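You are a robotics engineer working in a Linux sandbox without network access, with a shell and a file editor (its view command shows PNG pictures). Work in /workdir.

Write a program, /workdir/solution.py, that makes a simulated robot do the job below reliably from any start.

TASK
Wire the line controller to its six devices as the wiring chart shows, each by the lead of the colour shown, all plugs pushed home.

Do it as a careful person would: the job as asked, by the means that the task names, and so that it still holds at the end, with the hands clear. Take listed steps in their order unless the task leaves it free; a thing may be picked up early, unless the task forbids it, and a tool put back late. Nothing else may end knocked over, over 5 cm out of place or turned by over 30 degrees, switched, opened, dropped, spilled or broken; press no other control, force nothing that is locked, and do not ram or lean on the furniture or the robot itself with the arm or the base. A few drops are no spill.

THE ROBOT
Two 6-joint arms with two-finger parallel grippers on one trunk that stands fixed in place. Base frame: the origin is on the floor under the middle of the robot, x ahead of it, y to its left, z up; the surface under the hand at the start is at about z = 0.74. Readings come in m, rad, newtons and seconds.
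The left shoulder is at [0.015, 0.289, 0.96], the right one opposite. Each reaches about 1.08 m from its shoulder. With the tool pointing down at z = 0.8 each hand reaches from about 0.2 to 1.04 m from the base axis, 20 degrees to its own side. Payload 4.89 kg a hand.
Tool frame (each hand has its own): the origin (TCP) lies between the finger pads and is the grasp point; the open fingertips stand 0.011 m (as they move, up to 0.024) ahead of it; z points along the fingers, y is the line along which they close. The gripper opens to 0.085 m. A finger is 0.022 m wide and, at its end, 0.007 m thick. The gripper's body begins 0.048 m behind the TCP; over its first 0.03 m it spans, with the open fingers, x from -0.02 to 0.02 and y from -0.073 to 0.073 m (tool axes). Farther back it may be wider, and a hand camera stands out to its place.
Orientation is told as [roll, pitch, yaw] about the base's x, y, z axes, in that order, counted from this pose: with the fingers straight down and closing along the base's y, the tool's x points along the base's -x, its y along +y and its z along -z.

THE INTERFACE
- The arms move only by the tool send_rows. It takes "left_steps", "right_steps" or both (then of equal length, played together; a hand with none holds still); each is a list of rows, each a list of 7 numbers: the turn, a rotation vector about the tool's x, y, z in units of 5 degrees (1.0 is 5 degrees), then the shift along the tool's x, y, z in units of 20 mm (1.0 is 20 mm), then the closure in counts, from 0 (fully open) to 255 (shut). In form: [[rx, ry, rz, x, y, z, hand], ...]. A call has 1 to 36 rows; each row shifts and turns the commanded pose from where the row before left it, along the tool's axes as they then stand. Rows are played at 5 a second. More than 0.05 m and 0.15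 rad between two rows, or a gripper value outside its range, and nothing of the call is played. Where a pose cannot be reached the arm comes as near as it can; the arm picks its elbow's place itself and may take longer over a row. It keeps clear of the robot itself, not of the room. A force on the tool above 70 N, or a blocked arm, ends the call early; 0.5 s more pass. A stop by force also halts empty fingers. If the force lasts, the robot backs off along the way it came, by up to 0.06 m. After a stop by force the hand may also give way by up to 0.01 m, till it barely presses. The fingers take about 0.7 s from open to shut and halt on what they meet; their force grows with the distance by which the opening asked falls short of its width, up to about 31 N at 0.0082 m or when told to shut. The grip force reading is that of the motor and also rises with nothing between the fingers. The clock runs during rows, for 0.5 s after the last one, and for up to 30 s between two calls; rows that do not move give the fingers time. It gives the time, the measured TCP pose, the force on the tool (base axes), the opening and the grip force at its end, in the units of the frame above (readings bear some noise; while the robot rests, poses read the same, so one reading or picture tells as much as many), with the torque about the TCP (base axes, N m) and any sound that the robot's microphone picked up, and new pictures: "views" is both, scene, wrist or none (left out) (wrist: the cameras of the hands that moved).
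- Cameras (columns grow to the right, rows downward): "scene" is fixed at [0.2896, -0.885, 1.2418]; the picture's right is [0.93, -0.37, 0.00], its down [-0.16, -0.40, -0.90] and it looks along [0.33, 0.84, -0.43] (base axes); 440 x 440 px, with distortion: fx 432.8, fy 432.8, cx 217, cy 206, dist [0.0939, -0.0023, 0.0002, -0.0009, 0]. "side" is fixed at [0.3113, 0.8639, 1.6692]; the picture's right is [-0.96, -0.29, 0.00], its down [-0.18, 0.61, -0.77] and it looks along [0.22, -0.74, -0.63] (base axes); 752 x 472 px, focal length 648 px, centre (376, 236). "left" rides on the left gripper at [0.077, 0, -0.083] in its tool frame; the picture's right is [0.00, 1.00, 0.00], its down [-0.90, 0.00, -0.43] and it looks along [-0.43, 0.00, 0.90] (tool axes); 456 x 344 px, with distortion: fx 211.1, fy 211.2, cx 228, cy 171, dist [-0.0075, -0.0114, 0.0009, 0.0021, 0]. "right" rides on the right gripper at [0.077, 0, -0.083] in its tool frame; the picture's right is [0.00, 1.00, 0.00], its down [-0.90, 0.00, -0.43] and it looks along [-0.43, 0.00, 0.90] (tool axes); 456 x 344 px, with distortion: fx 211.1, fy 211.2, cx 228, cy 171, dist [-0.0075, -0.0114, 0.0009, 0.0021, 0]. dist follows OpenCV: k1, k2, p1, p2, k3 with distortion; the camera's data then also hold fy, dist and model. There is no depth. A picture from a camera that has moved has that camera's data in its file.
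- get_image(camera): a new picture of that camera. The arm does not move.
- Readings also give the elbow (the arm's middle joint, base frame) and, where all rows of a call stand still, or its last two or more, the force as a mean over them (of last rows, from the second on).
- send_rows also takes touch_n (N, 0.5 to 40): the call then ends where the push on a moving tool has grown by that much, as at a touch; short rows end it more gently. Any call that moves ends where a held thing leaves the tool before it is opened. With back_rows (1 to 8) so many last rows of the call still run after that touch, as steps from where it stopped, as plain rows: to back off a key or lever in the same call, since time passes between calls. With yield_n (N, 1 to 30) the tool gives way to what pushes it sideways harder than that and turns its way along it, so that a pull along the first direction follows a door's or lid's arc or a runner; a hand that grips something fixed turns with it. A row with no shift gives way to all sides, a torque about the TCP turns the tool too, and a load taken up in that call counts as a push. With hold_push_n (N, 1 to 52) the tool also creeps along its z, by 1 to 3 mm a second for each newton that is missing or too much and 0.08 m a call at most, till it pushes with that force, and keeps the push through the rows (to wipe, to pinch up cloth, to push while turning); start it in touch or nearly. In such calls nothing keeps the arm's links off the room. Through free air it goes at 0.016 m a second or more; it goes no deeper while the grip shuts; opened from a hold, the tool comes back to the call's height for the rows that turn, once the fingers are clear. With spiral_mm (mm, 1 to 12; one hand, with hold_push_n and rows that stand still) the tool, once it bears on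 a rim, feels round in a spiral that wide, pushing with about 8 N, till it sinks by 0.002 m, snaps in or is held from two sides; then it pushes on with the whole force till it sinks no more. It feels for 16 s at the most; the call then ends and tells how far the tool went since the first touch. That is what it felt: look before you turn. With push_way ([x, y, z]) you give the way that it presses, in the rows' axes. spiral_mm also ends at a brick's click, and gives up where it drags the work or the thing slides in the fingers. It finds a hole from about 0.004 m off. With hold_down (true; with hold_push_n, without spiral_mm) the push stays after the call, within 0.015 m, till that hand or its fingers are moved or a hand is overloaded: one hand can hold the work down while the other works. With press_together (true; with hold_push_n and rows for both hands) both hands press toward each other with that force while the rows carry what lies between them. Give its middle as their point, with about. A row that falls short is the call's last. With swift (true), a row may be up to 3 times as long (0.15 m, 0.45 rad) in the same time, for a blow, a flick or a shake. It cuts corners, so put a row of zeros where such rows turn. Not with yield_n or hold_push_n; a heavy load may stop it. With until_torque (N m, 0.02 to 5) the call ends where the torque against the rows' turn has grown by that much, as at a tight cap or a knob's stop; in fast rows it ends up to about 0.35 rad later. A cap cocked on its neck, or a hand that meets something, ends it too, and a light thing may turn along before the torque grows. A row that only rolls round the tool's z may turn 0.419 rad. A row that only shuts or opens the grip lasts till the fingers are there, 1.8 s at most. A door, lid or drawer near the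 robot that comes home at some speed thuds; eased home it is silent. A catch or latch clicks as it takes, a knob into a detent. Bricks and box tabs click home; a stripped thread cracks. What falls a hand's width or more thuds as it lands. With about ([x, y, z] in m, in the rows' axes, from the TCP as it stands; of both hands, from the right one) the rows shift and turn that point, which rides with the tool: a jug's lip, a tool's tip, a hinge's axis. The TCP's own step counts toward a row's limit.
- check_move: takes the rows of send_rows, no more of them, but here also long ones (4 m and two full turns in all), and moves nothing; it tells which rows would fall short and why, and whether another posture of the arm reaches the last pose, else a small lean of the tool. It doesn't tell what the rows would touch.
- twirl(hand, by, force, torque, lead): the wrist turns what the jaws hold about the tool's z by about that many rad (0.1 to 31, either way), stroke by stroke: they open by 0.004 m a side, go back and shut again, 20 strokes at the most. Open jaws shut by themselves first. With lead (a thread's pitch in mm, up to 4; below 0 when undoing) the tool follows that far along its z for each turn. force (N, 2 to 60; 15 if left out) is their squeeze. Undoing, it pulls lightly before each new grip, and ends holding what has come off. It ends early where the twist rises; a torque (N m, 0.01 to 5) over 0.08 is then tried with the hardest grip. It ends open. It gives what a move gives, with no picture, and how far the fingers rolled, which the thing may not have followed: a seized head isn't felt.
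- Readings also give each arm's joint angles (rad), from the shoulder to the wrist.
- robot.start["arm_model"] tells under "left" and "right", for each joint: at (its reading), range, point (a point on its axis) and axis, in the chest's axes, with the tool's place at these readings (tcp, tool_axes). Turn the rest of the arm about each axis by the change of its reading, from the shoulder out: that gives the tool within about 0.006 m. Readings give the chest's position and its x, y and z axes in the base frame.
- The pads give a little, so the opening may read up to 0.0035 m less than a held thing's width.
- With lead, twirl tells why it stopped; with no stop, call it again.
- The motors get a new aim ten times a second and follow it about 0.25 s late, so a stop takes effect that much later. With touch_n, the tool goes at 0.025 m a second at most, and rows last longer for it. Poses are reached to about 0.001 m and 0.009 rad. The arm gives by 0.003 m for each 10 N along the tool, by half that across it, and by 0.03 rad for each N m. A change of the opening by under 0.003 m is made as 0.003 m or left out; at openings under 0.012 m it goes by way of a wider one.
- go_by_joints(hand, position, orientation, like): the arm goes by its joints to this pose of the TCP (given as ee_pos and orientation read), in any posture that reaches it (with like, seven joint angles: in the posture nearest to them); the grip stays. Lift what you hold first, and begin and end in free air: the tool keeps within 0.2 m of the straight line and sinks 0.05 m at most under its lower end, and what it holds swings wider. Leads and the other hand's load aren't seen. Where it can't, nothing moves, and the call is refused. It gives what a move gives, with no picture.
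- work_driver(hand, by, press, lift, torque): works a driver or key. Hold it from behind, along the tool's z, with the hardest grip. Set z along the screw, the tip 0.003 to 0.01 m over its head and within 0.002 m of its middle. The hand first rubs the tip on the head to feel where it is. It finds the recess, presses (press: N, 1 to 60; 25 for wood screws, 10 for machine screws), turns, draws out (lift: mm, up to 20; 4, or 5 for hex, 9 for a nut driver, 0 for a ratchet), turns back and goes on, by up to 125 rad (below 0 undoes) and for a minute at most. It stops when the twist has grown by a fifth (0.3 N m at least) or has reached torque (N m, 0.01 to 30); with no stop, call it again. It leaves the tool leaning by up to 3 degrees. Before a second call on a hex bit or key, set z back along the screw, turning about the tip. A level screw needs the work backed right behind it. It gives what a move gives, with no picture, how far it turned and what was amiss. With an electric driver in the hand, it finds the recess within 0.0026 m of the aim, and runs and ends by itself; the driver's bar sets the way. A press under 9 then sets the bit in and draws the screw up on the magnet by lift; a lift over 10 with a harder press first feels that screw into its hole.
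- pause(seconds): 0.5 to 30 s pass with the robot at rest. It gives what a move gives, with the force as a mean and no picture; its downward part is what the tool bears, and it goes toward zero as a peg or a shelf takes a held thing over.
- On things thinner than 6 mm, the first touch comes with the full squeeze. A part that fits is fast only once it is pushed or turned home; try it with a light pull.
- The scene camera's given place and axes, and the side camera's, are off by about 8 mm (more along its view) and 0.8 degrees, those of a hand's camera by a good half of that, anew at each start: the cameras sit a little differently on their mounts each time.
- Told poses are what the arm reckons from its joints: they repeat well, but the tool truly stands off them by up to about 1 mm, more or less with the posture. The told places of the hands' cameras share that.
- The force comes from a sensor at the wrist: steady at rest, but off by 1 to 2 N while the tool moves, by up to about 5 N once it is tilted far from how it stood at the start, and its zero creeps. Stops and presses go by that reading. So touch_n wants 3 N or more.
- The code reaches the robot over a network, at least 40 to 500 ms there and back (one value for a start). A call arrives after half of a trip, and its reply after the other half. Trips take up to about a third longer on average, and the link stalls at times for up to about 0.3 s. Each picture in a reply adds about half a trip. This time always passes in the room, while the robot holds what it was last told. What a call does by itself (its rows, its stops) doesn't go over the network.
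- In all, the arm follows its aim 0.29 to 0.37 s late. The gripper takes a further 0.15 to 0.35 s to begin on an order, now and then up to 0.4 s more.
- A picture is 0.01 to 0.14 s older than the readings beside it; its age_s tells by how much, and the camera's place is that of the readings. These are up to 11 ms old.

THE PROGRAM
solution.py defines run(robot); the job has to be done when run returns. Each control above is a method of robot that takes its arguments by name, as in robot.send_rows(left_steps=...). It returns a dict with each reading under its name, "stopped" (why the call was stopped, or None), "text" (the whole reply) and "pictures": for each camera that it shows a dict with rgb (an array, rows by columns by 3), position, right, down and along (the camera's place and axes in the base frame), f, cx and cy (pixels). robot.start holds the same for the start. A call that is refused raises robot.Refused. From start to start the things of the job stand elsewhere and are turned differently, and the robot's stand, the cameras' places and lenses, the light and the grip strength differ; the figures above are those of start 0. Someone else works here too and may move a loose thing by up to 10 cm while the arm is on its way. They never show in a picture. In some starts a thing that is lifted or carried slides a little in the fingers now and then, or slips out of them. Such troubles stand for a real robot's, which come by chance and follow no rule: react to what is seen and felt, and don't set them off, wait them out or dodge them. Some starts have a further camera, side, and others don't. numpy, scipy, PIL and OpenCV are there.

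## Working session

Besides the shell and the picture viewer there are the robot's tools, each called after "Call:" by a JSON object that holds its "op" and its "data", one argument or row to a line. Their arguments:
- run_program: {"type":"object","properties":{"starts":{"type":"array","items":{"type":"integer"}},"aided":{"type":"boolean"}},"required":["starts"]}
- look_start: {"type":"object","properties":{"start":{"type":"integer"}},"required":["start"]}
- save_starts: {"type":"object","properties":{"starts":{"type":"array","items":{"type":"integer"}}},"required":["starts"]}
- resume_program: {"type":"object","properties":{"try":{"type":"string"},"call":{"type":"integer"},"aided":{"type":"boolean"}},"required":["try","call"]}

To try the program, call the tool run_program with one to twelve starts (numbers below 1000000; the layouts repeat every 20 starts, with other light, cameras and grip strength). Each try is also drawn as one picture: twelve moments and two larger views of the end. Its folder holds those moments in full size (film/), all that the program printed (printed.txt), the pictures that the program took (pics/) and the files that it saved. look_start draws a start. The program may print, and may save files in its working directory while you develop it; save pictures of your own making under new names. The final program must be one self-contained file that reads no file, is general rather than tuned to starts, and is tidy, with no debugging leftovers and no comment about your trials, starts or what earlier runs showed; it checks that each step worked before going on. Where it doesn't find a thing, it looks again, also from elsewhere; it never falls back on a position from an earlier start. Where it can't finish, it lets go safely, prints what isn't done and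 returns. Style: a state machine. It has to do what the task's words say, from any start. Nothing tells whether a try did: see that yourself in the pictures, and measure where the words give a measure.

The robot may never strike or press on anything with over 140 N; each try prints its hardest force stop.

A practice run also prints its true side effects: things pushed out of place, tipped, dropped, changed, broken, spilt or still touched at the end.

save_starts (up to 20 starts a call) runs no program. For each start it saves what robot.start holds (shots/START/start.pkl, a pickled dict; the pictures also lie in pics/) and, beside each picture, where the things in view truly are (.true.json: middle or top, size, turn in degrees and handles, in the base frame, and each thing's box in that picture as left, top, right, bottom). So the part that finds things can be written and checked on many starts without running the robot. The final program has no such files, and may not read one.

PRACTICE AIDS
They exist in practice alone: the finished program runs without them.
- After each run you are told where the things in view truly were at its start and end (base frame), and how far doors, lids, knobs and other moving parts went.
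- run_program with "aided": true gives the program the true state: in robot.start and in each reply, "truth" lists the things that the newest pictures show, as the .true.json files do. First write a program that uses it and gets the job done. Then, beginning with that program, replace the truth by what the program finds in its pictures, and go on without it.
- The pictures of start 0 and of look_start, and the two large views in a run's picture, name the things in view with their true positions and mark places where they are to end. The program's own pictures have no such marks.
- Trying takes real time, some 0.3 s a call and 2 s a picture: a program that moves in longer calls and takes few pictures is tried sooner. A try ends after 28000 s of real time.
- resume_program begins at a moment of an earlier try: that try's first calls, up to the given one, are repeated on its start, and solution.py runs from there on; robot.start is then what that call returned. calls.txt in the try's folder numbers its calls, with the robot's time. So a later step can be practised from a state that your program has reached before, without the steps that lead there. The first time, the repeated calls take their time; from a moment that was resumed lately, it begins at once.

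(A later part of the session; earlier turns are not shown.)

```bash
cd /workdir; cat src/a_head.py src/b_view.py src/c_board.py src/d_leads.py
```

```text
"""Wire the line controller to its six devices as the chart shows.

Every plug is taken off the bench with the hand leaning 45 degrees over its cord, so that a quarter
turn of the wrist stands it upright; it is then pushed into its socket until it snaps.
"""
import contextlib
import copy

import cv2
import numpy as np
from scipy.optimize import least_squares, linear_sum_assignment
from scipy.spatial.transform import Rotation

HANDS = ('left', 'right')
SIDE = {'left': 1, 'right': -1}
UP = np.array([0.0, 0.0, 1.0])
DOWN = np.diag([-1.0, 1.0, -1.0])
BENCH_Z = 0.74
CAMERA_AT = np.array([0.077, 0.0, -0.083])

# The board, in its own frame: origin on the bench under the middle of the device sockets, x toward
# the controller, y to the left. Sockets 0-5 are the devices' and 6-11 the ports 1-6, from the left.
DEVICE_TOP, PORT_TOP = 0.0343, 0.0483
SOCKETS = np.array([[0.0, 0.053 * (2.5 - i), DEVICE_TOP] for i in range(6)]
                   + [[0.120, 0.040 * (2.5 - i), PORT_TOP] for i in range(6)])
PLATE = (-0.084, 0.164, -0.162, 0.162)
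CONTROLLER = (0.081, 0.154, -0.129, 0.129)
DEVICE_ROW = (-0.074, 0.016, -0.156, 0.156)


def unit(v):
    return np.asarray(v, float) / np.linalg.norm(v)


def turn_z(angle):
    return Rotation.from_euler('z', angle).as_matrix()


def heading(angle):
    return np.stack([np.cos(angle), np.sin(angle), np.zeros_like(angle, float)], -1)


def bearing(way):
    return np.arctan2(way[1], way[0])


def tool_axes(yaw=0.0, tilt=0.0):
    """Tool frame turned by yaw; a positive tilt swings the fingers toward the camera's side."""
    return Rotation.from_euler('ZY', [yaw, tilt]).as_matrix() @ DOWN


def within(points, box, margin=0.0):
    x, y = points[..., 0], points[..., 1]
    return (x > box[0] - margin) & (x < box[1] + margin) & (y > box[2] - margin) & (y < box[3] + margin)


# ---------------------------------------------------------------- pictures

class Camera:
    """What is learnt about a hand camera: its error on the mount and its colour cast."""

    def __init__(self):
        self.mount = np.zeros(6)
        self.balance = np.ones(3, np.float32)
        self.level = 130.0


class View:
    """One picture of a hand camera, with its geometry."""

    def __init__(self, picture, camera, gap):
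        self.camera = camera
        self.raw = np.asarray(picture['rgb'], np.float32)
        self.told_place = np.array(picture['position'], float)
        u, _, vt = np.linalg.svd(np.array([picture['right'], picture['down'], picture['along']], float).T)
        self.told_axes = u @ vt
        self.focal = np.array([picture['f'], picture.get('fy', picture['f'])], float)
        self.centre = np.array([picture['cx'], picture['cy']], float)
        self.dist = np.array(picture.get('dist', [0.0] * 5), float)
        self.free = self.clear_of_hand(gap)
        self.cache = {}

    def clear_of_hand(self, gap):
        """Mask of the pixels that the hand's own fingers and body leave free."""
        height, width = self.raw.shape[:2]
        dark = (cv2.blur(self.raw, (3, 3)).max(axis=2) < 62).astype(np.uint8)
        dark[:height // 2] = 0
        _, labels = cv2.connectedComponents(cv2.morphologyEx(dark, cv2.MORPH_OPEN, np.ones((5, 5), np.uint8)))
        hand = np.isin(labels, np.setdiff1d(labels[-4], [0])).astype(np.uint8)
        tip = 0.024 - 0.013 * (gap / 0.085) ** 2
        for side in (-1, 1):
            box = np.array([[x, side * (gap / 2 + y), z] for x in (-0.012, 0.012) for y in (-0.001, 0.010)
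                            for z in (tip + 0.001, tip - 0.05)]) - CAMERA_AT
            local = box @ np.array([[0, 1, 0], [-0.903, 0, -0.43], [-0.43, 0, 0.903]]).T - self.camera.mount[:3]
            cv2.fillConvexPoly(hand, cv2.convexHull(self.to_pixels(local).astype(np.int32)), 1)
        free = 1 - cv2.dilate(hand, np.ones((9, 9), np.uint8))
        free[[0, -1]] = free[:, [0, -1]] = 0
        return free.astype(np.float32)

    @property
    def rgb(self):
        return np.minimum(self.raw * self.camera.balance, 255 * self.camera.balance.min())

    @property
    def shade(self):
        """The picture in units of the bench's green, which evens out the exposure."""
        if 'shade' not in self.cache:
            rgb = self.rgb
            green = rgb[..., 1][(greenness(rgb) > 0.9) & (self.free > 0)]
            if len(green) > 8000:
                self.camera.level = float(np.percentile(green, 60))
            self.cache['shade'] = rgb / np.float32(self.camera.level)
        return self.cache['shade']

    def layers(self, colour):
        """Two images in one: the likeness to a lead's colour, and to the black of a plug's sleeve."""
        if colour not in self.cache:
            self.cache[colour] = cv2.merge([likeness(self.shade, colour), ramp(self.shade.max(axis=2), 0.85, 0.45)])
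        return self.cache[colour]

    def pose(self, mount=None):
        mount = self.camera.mount if mount is None else mount
        return (self.told_place + self.told_axes @ mount[:3],
                self.told_axes @ Rotation.from_rotvec(mount[3:]).as_matrix())

    def to_pixels(self, local):
        depth = np.maximum(local[..., 2], 1e-3)
        x, y = np.clip(local[..., 0] / depth, -2, 2), np.clip(local[..., 1] / depth, -2, 2)
        k1, k2, p1, p2, k3 = self.dist
        r = x * x + y * y
        gain = 1 + r * (k1 + r * (k2 + r * k3))
        return np.stack([x * gain + 2 * p1 * x * y + p2 * (r + 2 * x * x),
                         y * gain + p1 * (r + 2 * y * y) + 2 * p2 * x * y], -1) * self.focal + self.centre

    def project(self, points, mount=None):
        place, axes = self.pose(mount)
        return self.to_pixels((np.asarray(points) - place) @ axes)

    def sample(self, points, image=None):
        """Values of the picture (or of an image like it) at a 2-D array of points, and where they are seen."""
        pixels = self.project(points).astype(np.float32)
        values = cv2.remap(self.rgb if image is None else image, pixels, None, cv2.INTER_LINEAR,
                           borderMode=cv2.BORDER_REPLICATE)
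        return values, cv2.remap(self.free, pixels, None, cv2.INTER_NEAREST) > 0


def grid(box, z, step):
    """Points of a level rectangle; rows run along x, columns along y."""
    x, y = np.meshgrid(np.arange(box[0], box[1], step), np.arange(box[2], box[3], step), indexing='ij')
    return np.stack([x, y, np.full_like(x, z)], -1)


def greenness(rgb):
    """About 1 on the green bench top, 0 on anything else."""
    r, g, b = np.moveaxis(rgb, -1, 0)
    return np.clip(np.minimum((g - r) / (g + 10) - 0.15, (g - b) / (g + 10) + 0.12) * 5, 0, 1)


# ---------------------------------------------------------------- the board

class Frame:
    """An upright frame that stands on the bench."""

    def __init__(self, x, y, z, yaw):
        self.origin, self.yaw = np.array([x, y, z]), yaw
        self.axes = turn_z(yaw)

    def to_base(self, points):
        return np.asarray(points) @ self.axes.T + self.origin

    def to_local(self, points):
        return (np.asarray(points) - self.origin) @ self.axes


def spot_board(views):
    """Rough pose of the board: a dark controller and a row of devices on a light plate."""
    step, reach = 0.004, 0.2
    area = (0.25, 1.15, -0.6, 0.6)
    layers = []
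    for z, measure in ((0.0, 'green'), (DEVICE_TOP, 'green'), (0.005, 'light'), (PORT_TOP, 'slate')):
        points = grid(area, BENCH_Z + z, step)
        total, count = np.zeros(points.shape[:2], np.float32), np.full(points.shape[:2], 1e-3, np.float32)
        for view in views:
            rgb, seen = view.sample(points)
            level = np.percentile(view.rgb[view.free > 0].min(axis=1), 97)
            green = greenness(rgb)
            value = {'green': green > 0.5,
                     'light': rgb.min(axis=2) > 0.55 * level,
                     'slate': (green < 0.5) & (rgb.max(axis=2) < 0.65 * level) & (rgb[..., 2] > 1.1 * rgb[..., 0])}
            total += (2.0 * value[measure] - 1) * seen
            count += seen
        layers.append(total / count)
    patch = grid((-reach, reach + step / 2, -reach, reach + step / 2), 0.0, step)
    best = (-1.0, None)
    for yaw in np.radians(np.arange(-30, 30.1, 1.5)):
        local = patch @ turn_z(yaw)
        trough = within(local, (0.035, 0.06, -0.15, 0.15))
        stencils = (1.0 * (within(local, PLATE, 0.025) & (local[..., 0] < 0.15)) - 2.0 * within(local, PLATE, 0.01)
                    + 1.0 * within(local, (-0.07, 0.17, -0.147, 0.147), 0.005),
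                    -1.0 * within(local, DEVICE_ROW, -0.004),
                    1.0 * trough - 1.0 * within(local, CONTROLLER, -0.015),
                    2.0 * within(local, CONTROLLER) - 1.0 * within(local, (0.095, 0.154, -0.129, 0.129), 0.012))
        score = sum(cv2.matchTemplate(layer, (stencil / np.abs(stencil).sum()).astype(np.float32), cv2.TM_CCORR)
                    for layer, stencil in zip(layers, stencils)) / len(layers)
        i, j = np.unravel_index(score.argmax(), score.shape)
        if score[i, j] > best[0]:
            best = (score[i, j], Frame(area[0] + reach + i * step, area[2] + reach + j * step, BENCH_Z, yaw))
    return best[1] if best[0] > 0.45 else None


def socket_response(view, board, index, reach):
    """How much each spot within reach of a socket's supposed place looks like a small disc on a plain top."""
    step, pad = 0.0005, 14
    half = int(round(reach / step)) + pad
    offsets = grid((-half * step, (half + 0.5) * step) * 2, 0.0, step)
    rgb, seen = view.sample(board.to_base(SOCKETS[index] + offsets))
    rgb = np.log(rgb + 25)
    radius = np.hypot(*np.mgrid[-pad:pad + 1, -pad:pad + 1]) * step

    def mean(image, inner, outer):
        kernel = np.clip((outer - radius) / step + 0.5, 0, 1) * np.clip((radius - inner) / step + 0.5, 0, 1)
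        return cv2.filter2D(image, -1, (kernel / kernel.sum()).astype(np.float32))

    around, square = mean(rgb, 0.0045, 0.0068), (rgb * rgb).sum(axis=2)
    rough = mean(square, 0.0045, 0.0068) - (around * around).sum(axis=2)
    differs = mean(square, -1, 0.0034) + ((around - 2 * mean(rgb, -1, 0.0034)) * around).sum(axis=2)
    response = np.sqrt(np.maximum(differs, 0)) - 1.3 * np.sqrt(np.maximum(rough, 0))
    response[mean(seen.astype(np.float32), -1, 0.0068) < 0.999] = 0
    return response[pad:-pad, pad:-pad], offsets[pad:-pad, pad:-pad]


def centre_of_socket(view, board, index, offset):
    """Refine a socket's place to the point about which its picture is symmetric; None where there is none."""
    rings = np.array([r * heading(a) for r in np.arange(0.001, 0.0051, 0.0005) for a in np.arange(12) * np.pi / 12])
    image = np.log(cv2.GaussianBlur(view.rgb, (0, 0), 0.6) + 25)
    for step in (0.0004, 0.0001):
        trials = offset + grid((-4 * step, 4.5 * step) * 2, 0.0, step).reshape(-1, 1, 3)
        one, _ = view.sample(board.to_base(SOCKETS[index] + trials + rings), image)
        other, _ = view.sample(board.to_base(SOCKETS[index] + trials - rings), image)
        both = np.concatenate([one, other], axis=1)
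        skew = ((one - other) ** 2).mean(axis=(1, 2)) / (both.var(axis=1).mean(axis=1) + 1e-5)
        offset = trials[skew.argmin(), 0]
    return board.to_base(SOCKETS[index] + offset) if skew.min() < 0.45 else None


def sight_sockets(view, board, reach):
    """Pixels of the sockets that a view shows, by index, when the board is known to within reach."""
    maps = [socket_response(view, board, index, reach + 0.003) for index in range(12)]
    offsets = maps[0][1]
    widened = [cv2.dilate(np.clip(response, 0, 0.15), np.ones((7, 7), np.uint8)) for response, _ in maps]
    best = (-1.0, None)
    for slant in np.linspace(-1, 1, 9) * reach * 4:
        shifts = slant * np.cross(UP, SOCKETS - SOCKETS.mean(axis=0))
        total = sum(np.roll(response, -np.round(shift[:2] / 0.0005).astype(int), (0, 1))
                    for response, shift in zip(widened, shifts))
        total = cv2.blur(total, (5, 5))
        if total.max() > best[0]:
            best = (total.max(), offsets[np.unravel_index(total.argmax(), total.shape)] + shifts)
    sightings = {}
    for index, ((response, _), expected) in enumerate(zip(maps, best[1])):
        response = response * (np.linalg.norm(offsets - expected, axis=2) < 0.004)
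        if response.max() > 0.04:
            point = centre_of_socket(view, board, index, offsets[np.unravel_index(response.argmax(), response.shape)])
            if point is not None:
                sightings[index] = view.project(point)
    return sightings


def calibrate(views, board):
    """Fit the board's pose and the camera's mount to the sockets in views from several sides."""
    camera = views[0].camera
    prior = np.array([0.004] * 3 + [0.008] * 3)
    for reach in (0.014, 0.003):
        sightings = [(view, sight_sockets(view, board, reach)) for view in views]
        sightings = [(view, list(found), np.array(list(found.values()))) for view, found in sightings if len(found) > 3]
        if len(sightings) < 3:
            return None

        def misses(x):
            sockets = Frame(*x[:4]).to_base(SOCKETS)
            return np.concatenate([view.project(sockets[indices], x[4:]) - pixels
                                   for view, indices, pixels in sightings])

        fit = least_squares(lambda x: np.r_[misses(x).ravel(), 0.4 * x[4:] / prior, 0.4 * (x[2] - BENCH_Z) / 0.0003],
                            np.r_[board.origin, board.yaw, camera.mount], loss='soft_l1', f_scale=0.4, x_scale=1e-3)
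        board, camera.mount = Frame(*fit.x[:4]), fit.x[4:]
    errors = np.linalg.norm(misses(fit.x), axis=1)
    debug('calibration', len(errors), [len(s[1]) for s in sightings], np.percentile(errors, [50, 90, 100]).round(2), (fit.x * 1000).round(1))  # DEV
    return board if (errors < 1.0).sum() >= 22 else None


# ---------------------------------------------------------------- plugs and cords

# Lead colours: hue in degrees, its tolerance, and the colour in units of the bench's green.
COLOURS = {'red': (2, 12, (1.50, 0.50, 0.45)), 'orange': (25, 10, (1.75, 0.95, 0.42)),
           'yellow': (53, 13, (1.75, 1.52, 0.52)), 'blue': (217, 16, (0.42, 0.80, 1.55)),
           'purple': (273, 22, (1.02, 0.62, 1.40)), 'white': (None, None, (1.70, 1.68, 1.66))}
PLUG_RADIUS, CORD_RADIUS, HALF_BODY, TO_TIP = 0.006, 0.002, 0.014, 0.0235


def ramp(value, low, high):
    return np.clip((value - low) / (high - low), 0, 1)


def balance_colours(views, board):
    """Set the camera's white balance from the board's grey plate."""
    samples = []
    for view in views:
        rgb, seen = view.sample(board.to_base(grid((0.035, 0.06, -0.14, 0.14), 0.005, 0.002)), view.raw)
        samples.append(rgb[seen & (rgb.min(axis=2) > 100)])
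    samples = np.concatenate(samples)
    samples = samples[samples.max(axis=1) <= max(250, np.percentile(samples.max(axis=1), 20))]
    grey = np.median(samples / samples.mean(axis=1, keepdims=True), axis=0)
    views[0].camera.balance = (1 / grey).astype(np.float32)


def likeness(shade, colour):
    """How well colours, given in units of the bench's green, match a lead's own (0 to 1)."""
    hue, saturation, value = cv2.split(cv2.cvtColor(shade, cv2.COLOR_RGB2HSV))
    own_hue, tolerance, own = COLOURS[colour]
    if own_hue is None:
        return ramp(saturation, 0.32, 0.18) * ramp(value, 0.95, 1.25)
    off = np.abs((hue - own_hue + 180) % 360 - 180) / tolerance
    return ramp(off, 1.4, 0.8) * ramp(saturation, 0.22, 0.36) * ramp(value / max(own), 0.48, 0.66)


class Plug:
    """A plug as seen: the middle of its body and the way its pin points."""

    def __init__(self, colour, centre, way, score=0.0):
        self.colour, self.centre, self.way, self.score = colour, np.array(centre), unit(way), score

    def along(self, distance):
        return self.centre + distance * self.way

    def seen_from(self, pose):
        """The same plug in the frame of a tool that has closed on it."""
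        centred = np.array([1, 0, 1])
        return type(self)(self.colour, centred * ((self.centre - pose.place) @ pose.axes), centred * (self.way @ pose.axes))


class Cord(Plug):
    """A straight stretch of a cord, which points to its nearer plug."""


def stencil(alongs, acrosses):
    return np.array([(a, c) for a in alongs for c in acrosses]) * 0.001


def beside(centres, ways, spots):
    """Points at (along, across) offsets from level plugs; one row of points for each plug."""
    centres, ways = np.atleast_2d(centres)[:, None], np.atleast_2d(ways)[:, None]
    return centres + spots[:, :1] * ways + spots[:, 1:] * np.cross(UP, ways)


PLUG_PARTS = {'body': stencil((-12.5, -9, -4.5, 0, 4.5, 9, 12.5), (-4, 0, 4)),
              'flank': stencil((-11, -5.5, 0, 5.5, 11), (-8, 8)),
              'ends': stencil((-16.5, 16.5), (-4.5, 4.5)),
              'sleeve': stencil((-17, -19, -21, -23), (-2, 2)),
              'pin': stencil((17, 19, 21), (-1, 1)),
              'cord': stencil((-28, -32), (-3, -1.5, 0, 1.5, 3))}


# Stages of a search for a plug's pose: the step in place, the turns and the pitches to try.
FROM_ABOVE = ((0.0025, np.arange(-180, 180, 10), 0), (0.001, np.arange(-9, 10, 3), 0), (0.0003, np.arange(-3, 4), 0))
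FROM_TWO_SIDES = ((0.001, np.arange(-9, 10, 3), np.arange(-12, 25, 4)), (0.0004, np.arange(-3, 4), np.arange(-4, 5)))


def plug_scores(view, colour, centres, ways):
    """How well a plug at each of these poses matches the picture; 1 is a clean plug on a plain ground."""
    across = np.cross(ways, centres - view.pose()[0])
    across /= np.linalg.norm(across, axis=1, keepdims=True) + 1e-9
    spots = np.concatenate(list(PLUG_PARTS.values()))
    points = centres[:, None] + spots[:, :1] * ways[:, None] + spots[:, 1:] * across[:, None]
    values, seen = view.sample(points, view.layers(colour))
    values[~seen] = 0
    cuts = np.cumsum([len(part) for part in PLUG_PARTS.values()])[:-1]
    own, dark = (dict(zip(PLUG_PARTS, np.split(values[..., k], cuts, axis=1))) for k in (0, 1))
    shape = own['body'].mean(axis=1) - 0.5 * own['flank'].mean(axis=1) - 0.25 * own['ends'].mean(axis=1)
    sleeve = dark['sleeve'].mean(axis=1) - 0.3 * dark['pin'].mean(axis=1)
    return 0.65 * shape + 0.25 * sleeve + 0.1 * own['cord'].max(axis=1)


def fit_lying_plug(views, colour, centre, stages, angle=0.0):
    """The best pose of a plug near a point, as it lies when pressed flat, and how far its cord's curl tips it pin down."""
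    pose = np.array([centre[0], centre[1], angle, 0.0])
    for step, turns, pitches in stages:
        shifts = step * np.arange(-3, 4)
        trials = pose + np.stack(np.meshgrid(shifts, shifts, np.radians(turns), np.radians(pitches)), -1).reshape(-1, 4)
        x, y, angle, pitch = trials.T
        centres = np.c_[x, y, centre[2] + PLUG_RADIUS * (np.cos(pitch) - 1) + HALF_BODY * np.abs(np.sin(pitch))]
        ways = np.c_[np.cos(angle) * np.cos(pitch), np.sin(angle) * np.cos(pitch), -np.sin(pitch)]
        each = np.array([plug_scores(view, colour, centres, ways) for view in views])
        scores = each.mean(axis=0)
        best = scores.argmax()
        pose = trials[(scores >= scores[best] - 0.004) & (np.abs(angle - angle[best]) < 0.2)].mean(axis=0)
    return Plug(colour, [*pose[:2], centre[2]], heading(pose[2]), min(scores[best], each[-1, best])), pose[3]


def lying_plugs(view, bench, board, colours, area):
    """The plugs of these colours that lie on the bench within an area of the board's frame."""
    points = board.to_base(grid(area, PLUG_RADIUS, 0.002))
    shown = ~bench.hides(view, points)
    found = []
    for colour in colours:
        values, seen = view.sample(points, view.layers(colour))
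        thick = cv2.GaussianBlur(values[..., 0] * (seen & shown), (0, 0), 2.0)
        peak = cv2.GaussianBlur(thick, (0, 0), 2.0) * (thick > 0.55)
        spots = np.argwhere((peak > 0) & (peak >= cv2.dilate(peak, np.ones((7, 7), np.uint8))))
        spots = sorted(map(tuple, spots), key=lambda spot: abs(peak[spot] - 0.65))[:8]
        found += [fit_lying_plug([view], colour, points[spot], FROM_ABOVE)[0] for spot in spots]
    return distinct([plug for plug in found if plug.score > 0.68])


def lying_cords(view, bench, board, colour, area):
    """Stretches of a cord within an area of the board's frame, scored by the bare bench on both sides."""
    points = board.to_base(grid(area, CORD_RADIUS, 0.003))
    values, seen = view.sample(points, view.layers(colour))
    spots = points[(values[..., 0] > 0.5) & seen & ~bench.hides(view, points)][:2000]
    if len(spots) == 0:
        return []
    ways = heading(np.repeat(np.radians(range(0, 180, 12)), len(spots)))
    centres = np.resize(spots, ways.shape)
    own = view.sample(beside(centres, ways, stencil(range(-15, 16, 5), (0,))), view.layers(colour))[0][..., 0]
    rgb, seen = view.sample(beside(centres, ways, stencil(range(-14, 15, 4), (-16, -13, -10, -7, 7, 10, 13, 16))))
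    scores = own.mean(axis=1) * (ramp(greenness(rgb), 0.2, 0.7) * seen).mean(axis=1) ** 3
    return distinct([Cord(colour, centres[k], ways[k], scores[k]) for k in np.flatnonzero(scores > 0.6)])


def distinct(plugs):
    kept = []
    for plug in sorted(plugs, key=lambda plug: -plug.score):
        if all(np.linalg.norm(plug.centre - other.centre) > 0.0105 for other in kept):
            kept.append(plug)
    return kept


def rise_in_socket(view, mouth, colour):
    """Whether a plug of this colour is seen in a socket, and how far above home; None unless its sleeve shows whole."""
    rises = np.arange(-0.003, 0.0091, 0.0002)
    across = unit(np.cross(UP, mouth - view.pose()[0]))
    layers = cv2.merge([likeness(1.25 * view.shade, colour), view.layers(colour)[..., 1]])

    def share(layer, radius, ups, acrosses):
        spots = stencil(ups, acrosses)
        points = mouth + radius * np.cross(UP, across) + (rises[:, None, None] + spots[:, :1]) * UP + spots[:, 1:] * across
        values, seen = view.sample(points, layers)
        return (values[..., layer] * seen).mean(axis=1)

    body = share(0, 0.005, range(8, 27, 3), (-3, 0, 3))
    foot = share(1, 0.0037, (28.5, 29.5, 30.5), (-1, 0, 1)) - share(1, 0.0037, (25.5, 26.5, 27.5), (-1, 0, 1))
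    top = share(1, 0.002, (36.5, 37.5, 38.5), (-0.5, 0.5)) - share(1, 0.002, (39.5, 40.5, 41.5), (-0.5, 0.5))
    best = (foot + top).argmax()
    seen = min(body[best], max(foot[best], top[best])) > 0.45
    return seen, rises[best] if seen and foot[best] > 0.45 and top[best] > 0.2 else None


def slide_in_fingers(view, plug):
    """How far a held plug has slid toward its pin, by the edge between body and sleeve; None if that is not seen."""
    shifts = np.arange(-0.010, 0.0061, 0.0002)
    across = unit(np.cross(plug.way, plug.centre - view.pose()[0]))
    front = unit(np.cross(plug.way, across))
    spots = np.vstack([stencil((1, 2, 3, 5), (-1.5, 0, 1.5)), stencil((-1, -2, -3, -5), (-1.5, 0, 1.5))])
    points = (plug.along(-HALF_BODY) + 0.005 * front + (shifts[:, None, None] + spots[:, :1]) * plug.way
              + spots[:, 1:] * across)
    level = cv2.GaussianBlur(view.rgb.max(axis=2), (0, 0), 0.8)
    body, sleeve = (part.mean(axis=1) for part in np.split(view.sample(points, level)[0], 2, axis=1))
    best = (body - sleeve).argmax()
    debug('slide', round(shifts[best], 4), body[best].round(), sleeve[best].round())  # DEV
    return shifts[best] + 0.0018 if body[best] > 1.5 * sleeve[best] else None
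```

```bash
cd /workdir; cat src/e_chart.py src/f_arm.py src/g_plan.py
```

```text
# ---------------------------------------------------------------- the chart

CHART_LEAN, CHART_HALF_WIDTH = np.radians(30), 0.214
CHART_ROWS = 0.2265 - 0.0397 * np.arange(6)


def chart_spots(ups, lefts):
    """Points of each of the chart's rows, in its own frame: origin under its middle, x away from the reader."""
    up, left = np.moveaxis(stencil(ups, lefts) + np.c_[CHART_ROWS, 0 * CHART_ROWS][:, None], -1, 0)
    return np.stack([up * np.sin(CHART_LEAN), left, 0.002 + up * np.cos(CHART_LEAN)], -1)


def locate_chart(view, board):
    """Pose of the chart behind the board, from the pattern of its port badges and lead bars."""
    inked = np.hstack([chart_spots((-9, 0, 9), (155, 181)), chart_spots((-8.5,), (130, 60, -10))]).reshape(-1, 3)
    blank = np.hstack([chart_spots((-19, 19), (168,)), chart_spots((0,), (195,)), chart_spots((8,), (140, -20)),
                       chart_spots((-19,), (130, -10))]).reshape(-1, 3)
    paper = view.rgb.min(axis=2)
    ink = ramp(paper / np.percentile(paper[view.free > 0], 93), 0.8, 0.45).astype(np.float32)
    pose, score = np.array([0.25, 0.0, 0.0]), 0.0
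    for blur, steps, counts in ((1.5, (0.006, 0.008, 0.04), (15, 32, 5)), (0.7, (0.0015, 0.002, 0.01), (4, 4, 4))):
        image = cv2.GaussianBlur(ink, (0, 0), blur)
        xs, ys, yaws = (value + step * np.arange(-n, n + 1) for value, step, n in zip(pose, steps, counts))
        places = np.array([[x, y, 0.0] for x in xs for y in ys])
        score = -1.0
        for yaw in yaws:
            points = places[:, None] + np.vstack([inked, blank]) @ turn_z(yaw).T
            values, seen = view.sample(board.to_base(points), image)
            values[~seen] = 0.5
            scores = values[:, :len(inked)].mean(axis=1) - values[:, len(inked):].mean(axis=1)
            if scores.max() > score:
                score, pose = scores.max(), np.r_[places[scores.argmax(), :2], yaw]
    debug('chart', pose, score)  # DEV
    return Frame(*board.to_base([*pose[:2], 0.0]), board.yaw + pose[2]) if score > 0.55 else None


def match_colours(these, those):
    """For each of these colours, the index of its match among those; None unless the match is clear."""
    def signature(colours):
        logs = np.log(np.asarray(colours) / np.mean(colours) + 0.25)
        return logs - 0.5 * logs.mean(axis=1, keepdims=True)

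    costs = np.linalg.norm(signature(these)[:, None] - signature(those), axis=2)
    match = linear_sum_assignment(costs)[1]
    own = costs[np.arange(len(match)), match]
    swaps = costs[:, match] + costs[:, match].T - own - own[:, None]
    debug('match', own.max().round(2), np.sort(swaps, axis=None)[len(match)].round(2))  # DEV
    return match if own.max() < 0.6 and np.sort(swaps, axis=None)[len(match)] > 0.08 else None


def median_colours(views, patches):
    """The colour of each patch of points; None if one of them is hidden."""
    rgb, seen = (np.concatenate(part, axis=1) for part in zip(*(view.sample(patches) for view in views)))
    if seen.mean(axis=1).min() < 0.3:
        return None
    return np.array([np.median(row[shown], axis=0) for row, shown in zip(rgb, seen)])


def read_chart(view, chart, board_views, board):
    """For ports 1 to 6, the lead's colour and the index of the device whose housing has the swatch's colour."""
    bars = median_colours([view], chart.to_base(chart_spots((-8.5,), range(-15, 140, 10))))
    swatches = median_colours([view], chart.to_base(chart_spots((-7, 0, 7), (-37, -44, -51))))
    tops = np.pad(stencil((-10, -5, 0, 5, 10), (-17, -13, -9, 9, 13, 17)), ((0, 0), (0, 1)))
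    housings = median_colours(board_views, board.to_base(SOCKETS[:6, None] + tops))
    if bars is None or swatches is None or housings is None:
        return None
    colours = match_colours(bars, [own for _, _, own in COLOURS.values()])
    devices = match_colours(swatches, housings)
    if colours is None or devices is None:
        return None
    return [(list(COLOURS)[colour], int(device)) for colour, device in zip(colours, devices)]


# ---------------------------------------------------------------- the arms

SLANT = np.radians(45)
OPEN, AJAR, NARROW, SHUT = 0, 175, 194, 255
FINGERTIP = np.array([0.0, 0.0, 0.024])
FINGER_CORNER = np.array([-0.011, 0.0, 0.024])


class Mishap(Exception):
    """A move did not go as planned."""


class Pose:
    """A pose of the tool, which never rolls sideways."""

    def __init__(self, place, yaw=0.0, tilt=0.0):
        self.place, self.yaw, self.tilt = np.array(place, float), float(yaw), float(tilt)
        self.axes = tool_axes(yaw, tilt)

    @classmethod
    def putting(cls, point, at, yaw, tilt):
        """The pose that puts a point of the tool's frame at a place."""
        return cls(at - tool_axes(yaw, tilt) @ point, yaw, tilt)

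    @classmethod
    def looking(cls, target, distance, yaw, tilt, rise=0.22):
        """The pose whose camera has the target rise radians off its axis, on the side away from the fingers."""
        ray = np.array([-np.sin(0.445 - rise), 0.0, np.cos(0.445 - rise)])
        return cls.putting(CAMERA_AT + distance * ray, target, yaw, tilt)

    def shifted(self, shift):
        return Pose(self.place + shift, self.yaw, self.tilt)

    def raised(self, height):
        return self.shifted(height * UP)

    def turned(self, point, angle):
        """The pose swung about the upright line through a point of the tool's frame."""
        return Pose.putting(point, self.place + self.axes @ point, self.yaw + angle, self.tilt)

    def toward(self, other, share):
        return Pose(*((1 - share) * mine + share * its for mine, its in
                      ((self.place, other.place), (self.yaw, other.yaw), (self.tilt, other.tilt))))


class Arm:
    def __init__(self, name, start):
        self.name, self.side = name, SIDE[name]
        self.shoulder = np.array(start['chest position']) + start['arm_model'][name]['point'][0]
        self.rest = Pose([0.36, 0.60 * self.side, BENCH_Z + 0.34])
        self.camera, self.board, self.grip, self.held = Camera(), None, OPEN, None
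        self.read(start)
        self.take_bearings(turn_too=True)

    def read(self, reply):
        self.place = np.array(reply[self.name + '_ee_pos'])
        self.axes = Rotation.from_euler('xyz', reply[self.name + '_orientation']).as_matrix() @ DOWN
        self.force = np.array(reply[self.name + '_wrist_force'])
        self.gap = reply[self.name + '_finger_gap']

    def take_bearings(self, turn_too):
        """Count the next rows from where the tool really stands."""
        if turn_too:
            yaw = np.arctan2(-self.axes[0, 1], self.axes[1, 1])
            self.aim = Pose(self.place, yaw, np.arctan2(self.axes[2, 0], -self.axes[2, 2]))
            self.aim.axes = self.axes
        self.aim = copy.copy(self.aim)
        self.aim.place = self.place

    def reaches(self, *poses):
        for pose in poses:
            fingers = pose.axes[:, 2]
            wrist = pose.place - 0.242 * fingers - self.shoulder
            radius = np.hypot(*wrist[:2])
            if radius < 0.25 or wrist[0] < 0.12 or np.hypot(wrist[0], wrist[1] + 2 * self.shoulder[1]) < 0.35:
                return False
            plane = bearing(wrist) + self.side * np.arcsin(0.127 / radius)
            normal = heading(plane + np.pi / 2)
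            span = np.linalg.norm(wrist - (wrist @ normal) * normal - 0.1 * unit(np.cross(fingers, normal)))
            if not 0.2 < span < 0.805 or abs(pose.yaw - plane) > 2.6:
                return False
        return True

    def first_in_reach(self, poses):
        return next((pose for pose in poses if self.reaches(pose)), None)

    def rows(self, waypoints, step, gentle):
        """Rows through the waypoints; gentle ones gather and lose speed, so that a hanging lead hardly swings."""
        rows = []
        for goal in waypoints:
            origin = self.aim
            turn = np.hypot(goal.yaw - origin.yaw, goal.tilt - origin.tilt)
            count = max(np.linalg.norm(goal.place - origin.place) / step, turn / 0.13, 1)
            shares = np.linspace(0, 1, 1 + int(np.ceil(count * (1.58 if gentle else 1))))[1:]
            for share in (1 - np.cos(np.pi * shares)) / 2 if gentle else shares:
                pose = origin.toward(goal, share)
                twist = Rotation.from_matrix(self.aim.axes.T @ pose.axes).as_rotvec(degrees=True) / 5
                shift = self.aim.axes.T @ (pose.place - self.aim.place) / 0.02
                rows.append([*map(float, twist), *map(float, shift), self.grip])
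                self.aim = pose
        return rows

    def protrusion(self):
        """How far the held plug's pin stands out beyond the fingers."""
        return (self.held.along(TO_TIP) - FINGER_CORNER * [-1, 1, 1]) @ self.held.way

    def grips(self, thing):
        return 0.001 < self.gap < 0.0095 if isinstance(thing, Cord) else 0.0098 < self.gap < 0.0137


class Rig:
    """The robot: plays rows for one hand or both, and takes pictures."""

    def __init__(self, robot):
        self.robot = robot
        self.arms = [Arm(name, robot.start) for name in HANDS]
        self.sounds = ''

    def play(self, moves, step=0.045, gentle=False, still=0, pushing=False, **options):
        """Move each arm through its waypoints; tells whether the call ended at a touch."""
        rows = {arm: arm.rows(waypoints, step, gentle) for arm, waypoints in moves.items()}
        count = max(map(len, rows.values())) + still
        for arm in rows:
            rows[arm] += [[0.0] * 6 + [arm.grip]] * (count - len(rows[arm]))
        for first in range(0, count, 36):
            try:
                reply = self.robot.send_rows(**{arm.name + '_steps': rows[arm][first:first + 36] for arm in rows}, **options)
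            except self.robot.Refused as refusal:
                for arm in rows:
                    arm.take_bearings(turn_too=True)
                raise Mishap(refusal) from None
            self.listen(reply)
            for arm in self.arms:
                arm.read(reply)
            trace(self, moves, reply)  # DEV
            if reply['stopped']:
                touched = 'touch_n' in options and 'as was asked' in reply['stopped']
                for arm in self.arms:
                    arm.take_bearings(turn_too=not (touched and arm in rows))
                if touched:
                    return True
                raise Mishap(reply['stopped'])
        for arm in rows:
            short = np.linalg.norm(arm.place - arm.aim.place) > 0.015
            if short or not pushing:
                arm.take_bearings(turn_too=Rotation.from_matrix(arm.axes.T @ arm.aim.axes).magnitude() > 0.012)
            if short:
                raise Mishap(f'the {arm.name} hand fell short')
        return False

    def listen(self, reply):
        self.sounds += ' '.join(line for line in reply['text'].splitlines() if 'heard' in line)

    def heard(self, sound):
        return sound in self.sounds

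    def forget(self, sound):
        self.sounds = self.sounds.replace(sound, '')

    def go(self, arm, *waypoints, **options):
        return self.play({arm: waypoints}, **options)

    def set_grip(self, arm, grip):
        arm.grip = grip
        self.go(arm, still=4)

    def view(self, arm):
        reply = self.robot.get_image(camera=arm.name)
        self.listen(reply)
        keep(self, arm, reply)  # DEV
        return View(reply['pictures'][arm.name], arm.camera, arm.gap)

    def view_from(self, arm, *waypoints):
        self.go(arm, *waypoints, still=2)
        return self.view(arm)


# ---------------------------------------------------------------- room on the bench

BENCH_AREA = (-0.40, 0.32, -0.62, 0.42)
BEFORE_BOARD = (-0.40, 0.0, -0.185, 0.185)
# Balls that enclose the hand with its fingers nearly shut: x, y, z in the tool's frame, and the radius.
HAND = np.array([(x, side * y, z, radius) for side in (-1, 1) for x, y, z, radius in (
    (0.0, 0.010, 0.010, 0.012), (0.0, 0.020, -0.015, 0.018), (0.0, 0.040, -0.050, 0.026), (0.0, 0.035, -0.085, 0.032),
    (-0.035, 0.010, -0.095, 0.026), (0.077, 0.008, -0.095, 0.028), (0.0, 0.0, -0.150, 0.050), (0.0, 0.0, -0.242, 0.080))])


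class Bench:
    """What stands on the bench, and where its top was last seen bare."""
    STEP = 0.004

    def __init__(self, board, chart):
        self.board, self.chart = board, chart
        self.points = board.to_base(grid(BENCH_AREA, 0.003, self.STEP))
        self.cluttered = np.ones(self.points.shape[:2], np.float32)
        self.filled = set()

    def note(self, view):
        rgb, seen = view.sample(self.points)
        rays = self.points - view.pose()[0]
        seen &= np.hypot(rays[..., 0], rays[..., 1]) < -1.1 * rays[..., 2]
        self.cluttered[seen] = ramp(greenness(rgb), 0.9, 0.4)[seen]

    def clutter(self, points):
        cells = np.round((self.board.to_local(points)[..., :2] - BENCH_AREA[::2]) / self.STEP).astype(int)
        inside = ((cells >= 0) & (cells < self.cluttered.shape)).all(axis=-1)
        cells[~inside] = 0
        return np.where(inside, self.cluttered[cells[..., 0], cells[..., 1]], 1.0)

    def hides(self, view, points):
        """Which of these points lie under the board or the chart, or are hidden by them."""
        local, eye = self.board.to_local(points), self.board.to_local(view.pose()[0])
        hidden = within(local, PLATE, -0.004)
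        for box, top in ((DEVICE_ROW, DEVICE_TOP), (CONTROLLER, PORT_TOP)):
            for z in (top / 3, top * 2 / 3, top):
                hidden |= within(local + (eye - local) * (z - local[..., 2:]) / (eye[2] - local[..., 2:]), box)
        return hidden | within(self.chart.to_local(points), (-0.005, 1.0, -CHART_HALF_WIDTH, CHART_HALF_WIDTH), 0.01)

    def clearance(self, pose):
        """The least room between the hand and the board, the plugs that stand in it, or the chart."""
        balls = pose.place + HAND[:, :3] @ pose.axes.T
        boxes = [(PLATE, 0.006), (DEVICE_ROW, DEVICE_TOP), ((-0.074, -0.044, *DEVICE_ROW[2:]), 0.058), (CONTROLLER, PORT_TOP)]
        boxes += [((x - 0.012, x + 0.012, y - 0.012, y + 0.012), z + 0.055) for x, y, z in SOCKETS[sorted(self.filled)]]
        local = self.board.to_local(balls)
        gaps = [np.linalg.norm(local - np.clip(local, [*box[::2], -1], [*box[1::2], top]), axis=1) for box, top in boxes]
        local = self.chart.to_local(balls) @ Rotation.from_euler('y', CHART_LEAN).as_matrix()
        gaps.append(np.linalg.norm(local - np.clip(local, [0, -CHART_HALF_WIDTH, -1], [1, CHART_HALF_WIDTH, 0.31]), axis=1) - 0.01)
        return (np.min(gaps, axis=0) - HAND[:, 3]).min()


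def slanted_grasp(plug):
    """The fingers' lowest corner on the bench a little behind the plug's middle, the hand leaning over its cord."""
    return Pose.putting(FINGER_CORNER, plug.along(-0.007) - PLUG_RADIUS * UP, bearing(-plug.way), SLANT)


def upright_grasp(plug):
    """The fingers straight down round a plug or a cord, turned the shorter way."""
    yaw, radius = bearing(-plug.way), CORD_RADIUS if isinstance(plug, Cord) else PLUG_RADIUS
    return Pose.putting(FINGERTIP, plug.centre - radius * UP, yaw if abs(yaw) < 1.9 else bearing(plug.way), 0.0)


def finger_room(view, plug, grasp):
    """The best sideways shift of a grasp, and how much lies where the fingers then come down and close."""
    alongs = range(-13, 4, 2) if grasp.tilt else range(-12, 13, 2)
    options = []
    for shift in (0, -2.5, 2.5):
        acrosses = [side * across for side in (-1, 1) for across in np.arange(8.5, 18 + side * shift)]
        rgb, seen = view.sample(beside(plug.centre - 0.002 * UP, plug.way, stencil(alongs, acrosses)))
        options.append((np.where(seen, ramp(greenness(rgb), 0.7, 0.2), 1.0).mean() + 0.008 * abs(shift), shift))
    clutter, shift = min(options)
    return grasp.shifted(0.001 * shift * np.cross(UP, plug.way)), clutter


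def descent(aloft, end, profile):
    """Poses from one pose to another, with the fingertips at the profile's heights over the bench."""
    poses = []
    for share, height, turned in profile:
        spot = (1 - share) * (aloft.place + aloft.axes @ FINGERTIP) + share * (end.place + end.axes @ FINGERTIP)
        hand = aloft.toward(end, turned)
        poses.append(Pose.putting(FINGERTIP, np.r_[spot[:2], BENCH_Z + height], hand.yaw, hand.tilt))
    return poses


def held_aloft(arm, spot, height, yaw):
    """A pose that holds a plug high over a spot, leaning toward the shoulder as far as the reach asks."""
    place = np.r_[spot[:2], BENCH_Z + height + 0.02]
    outward = bearing(place - arm.shoulder)
    return arm.first_in_reach(Pose(place, yaw + turn * (outward - yaw), -lean * SLANT)
                              for turn, lean in ((0, 0), (0, 0.5), (0, 1), (0.5, 1), (1, 1)))
```

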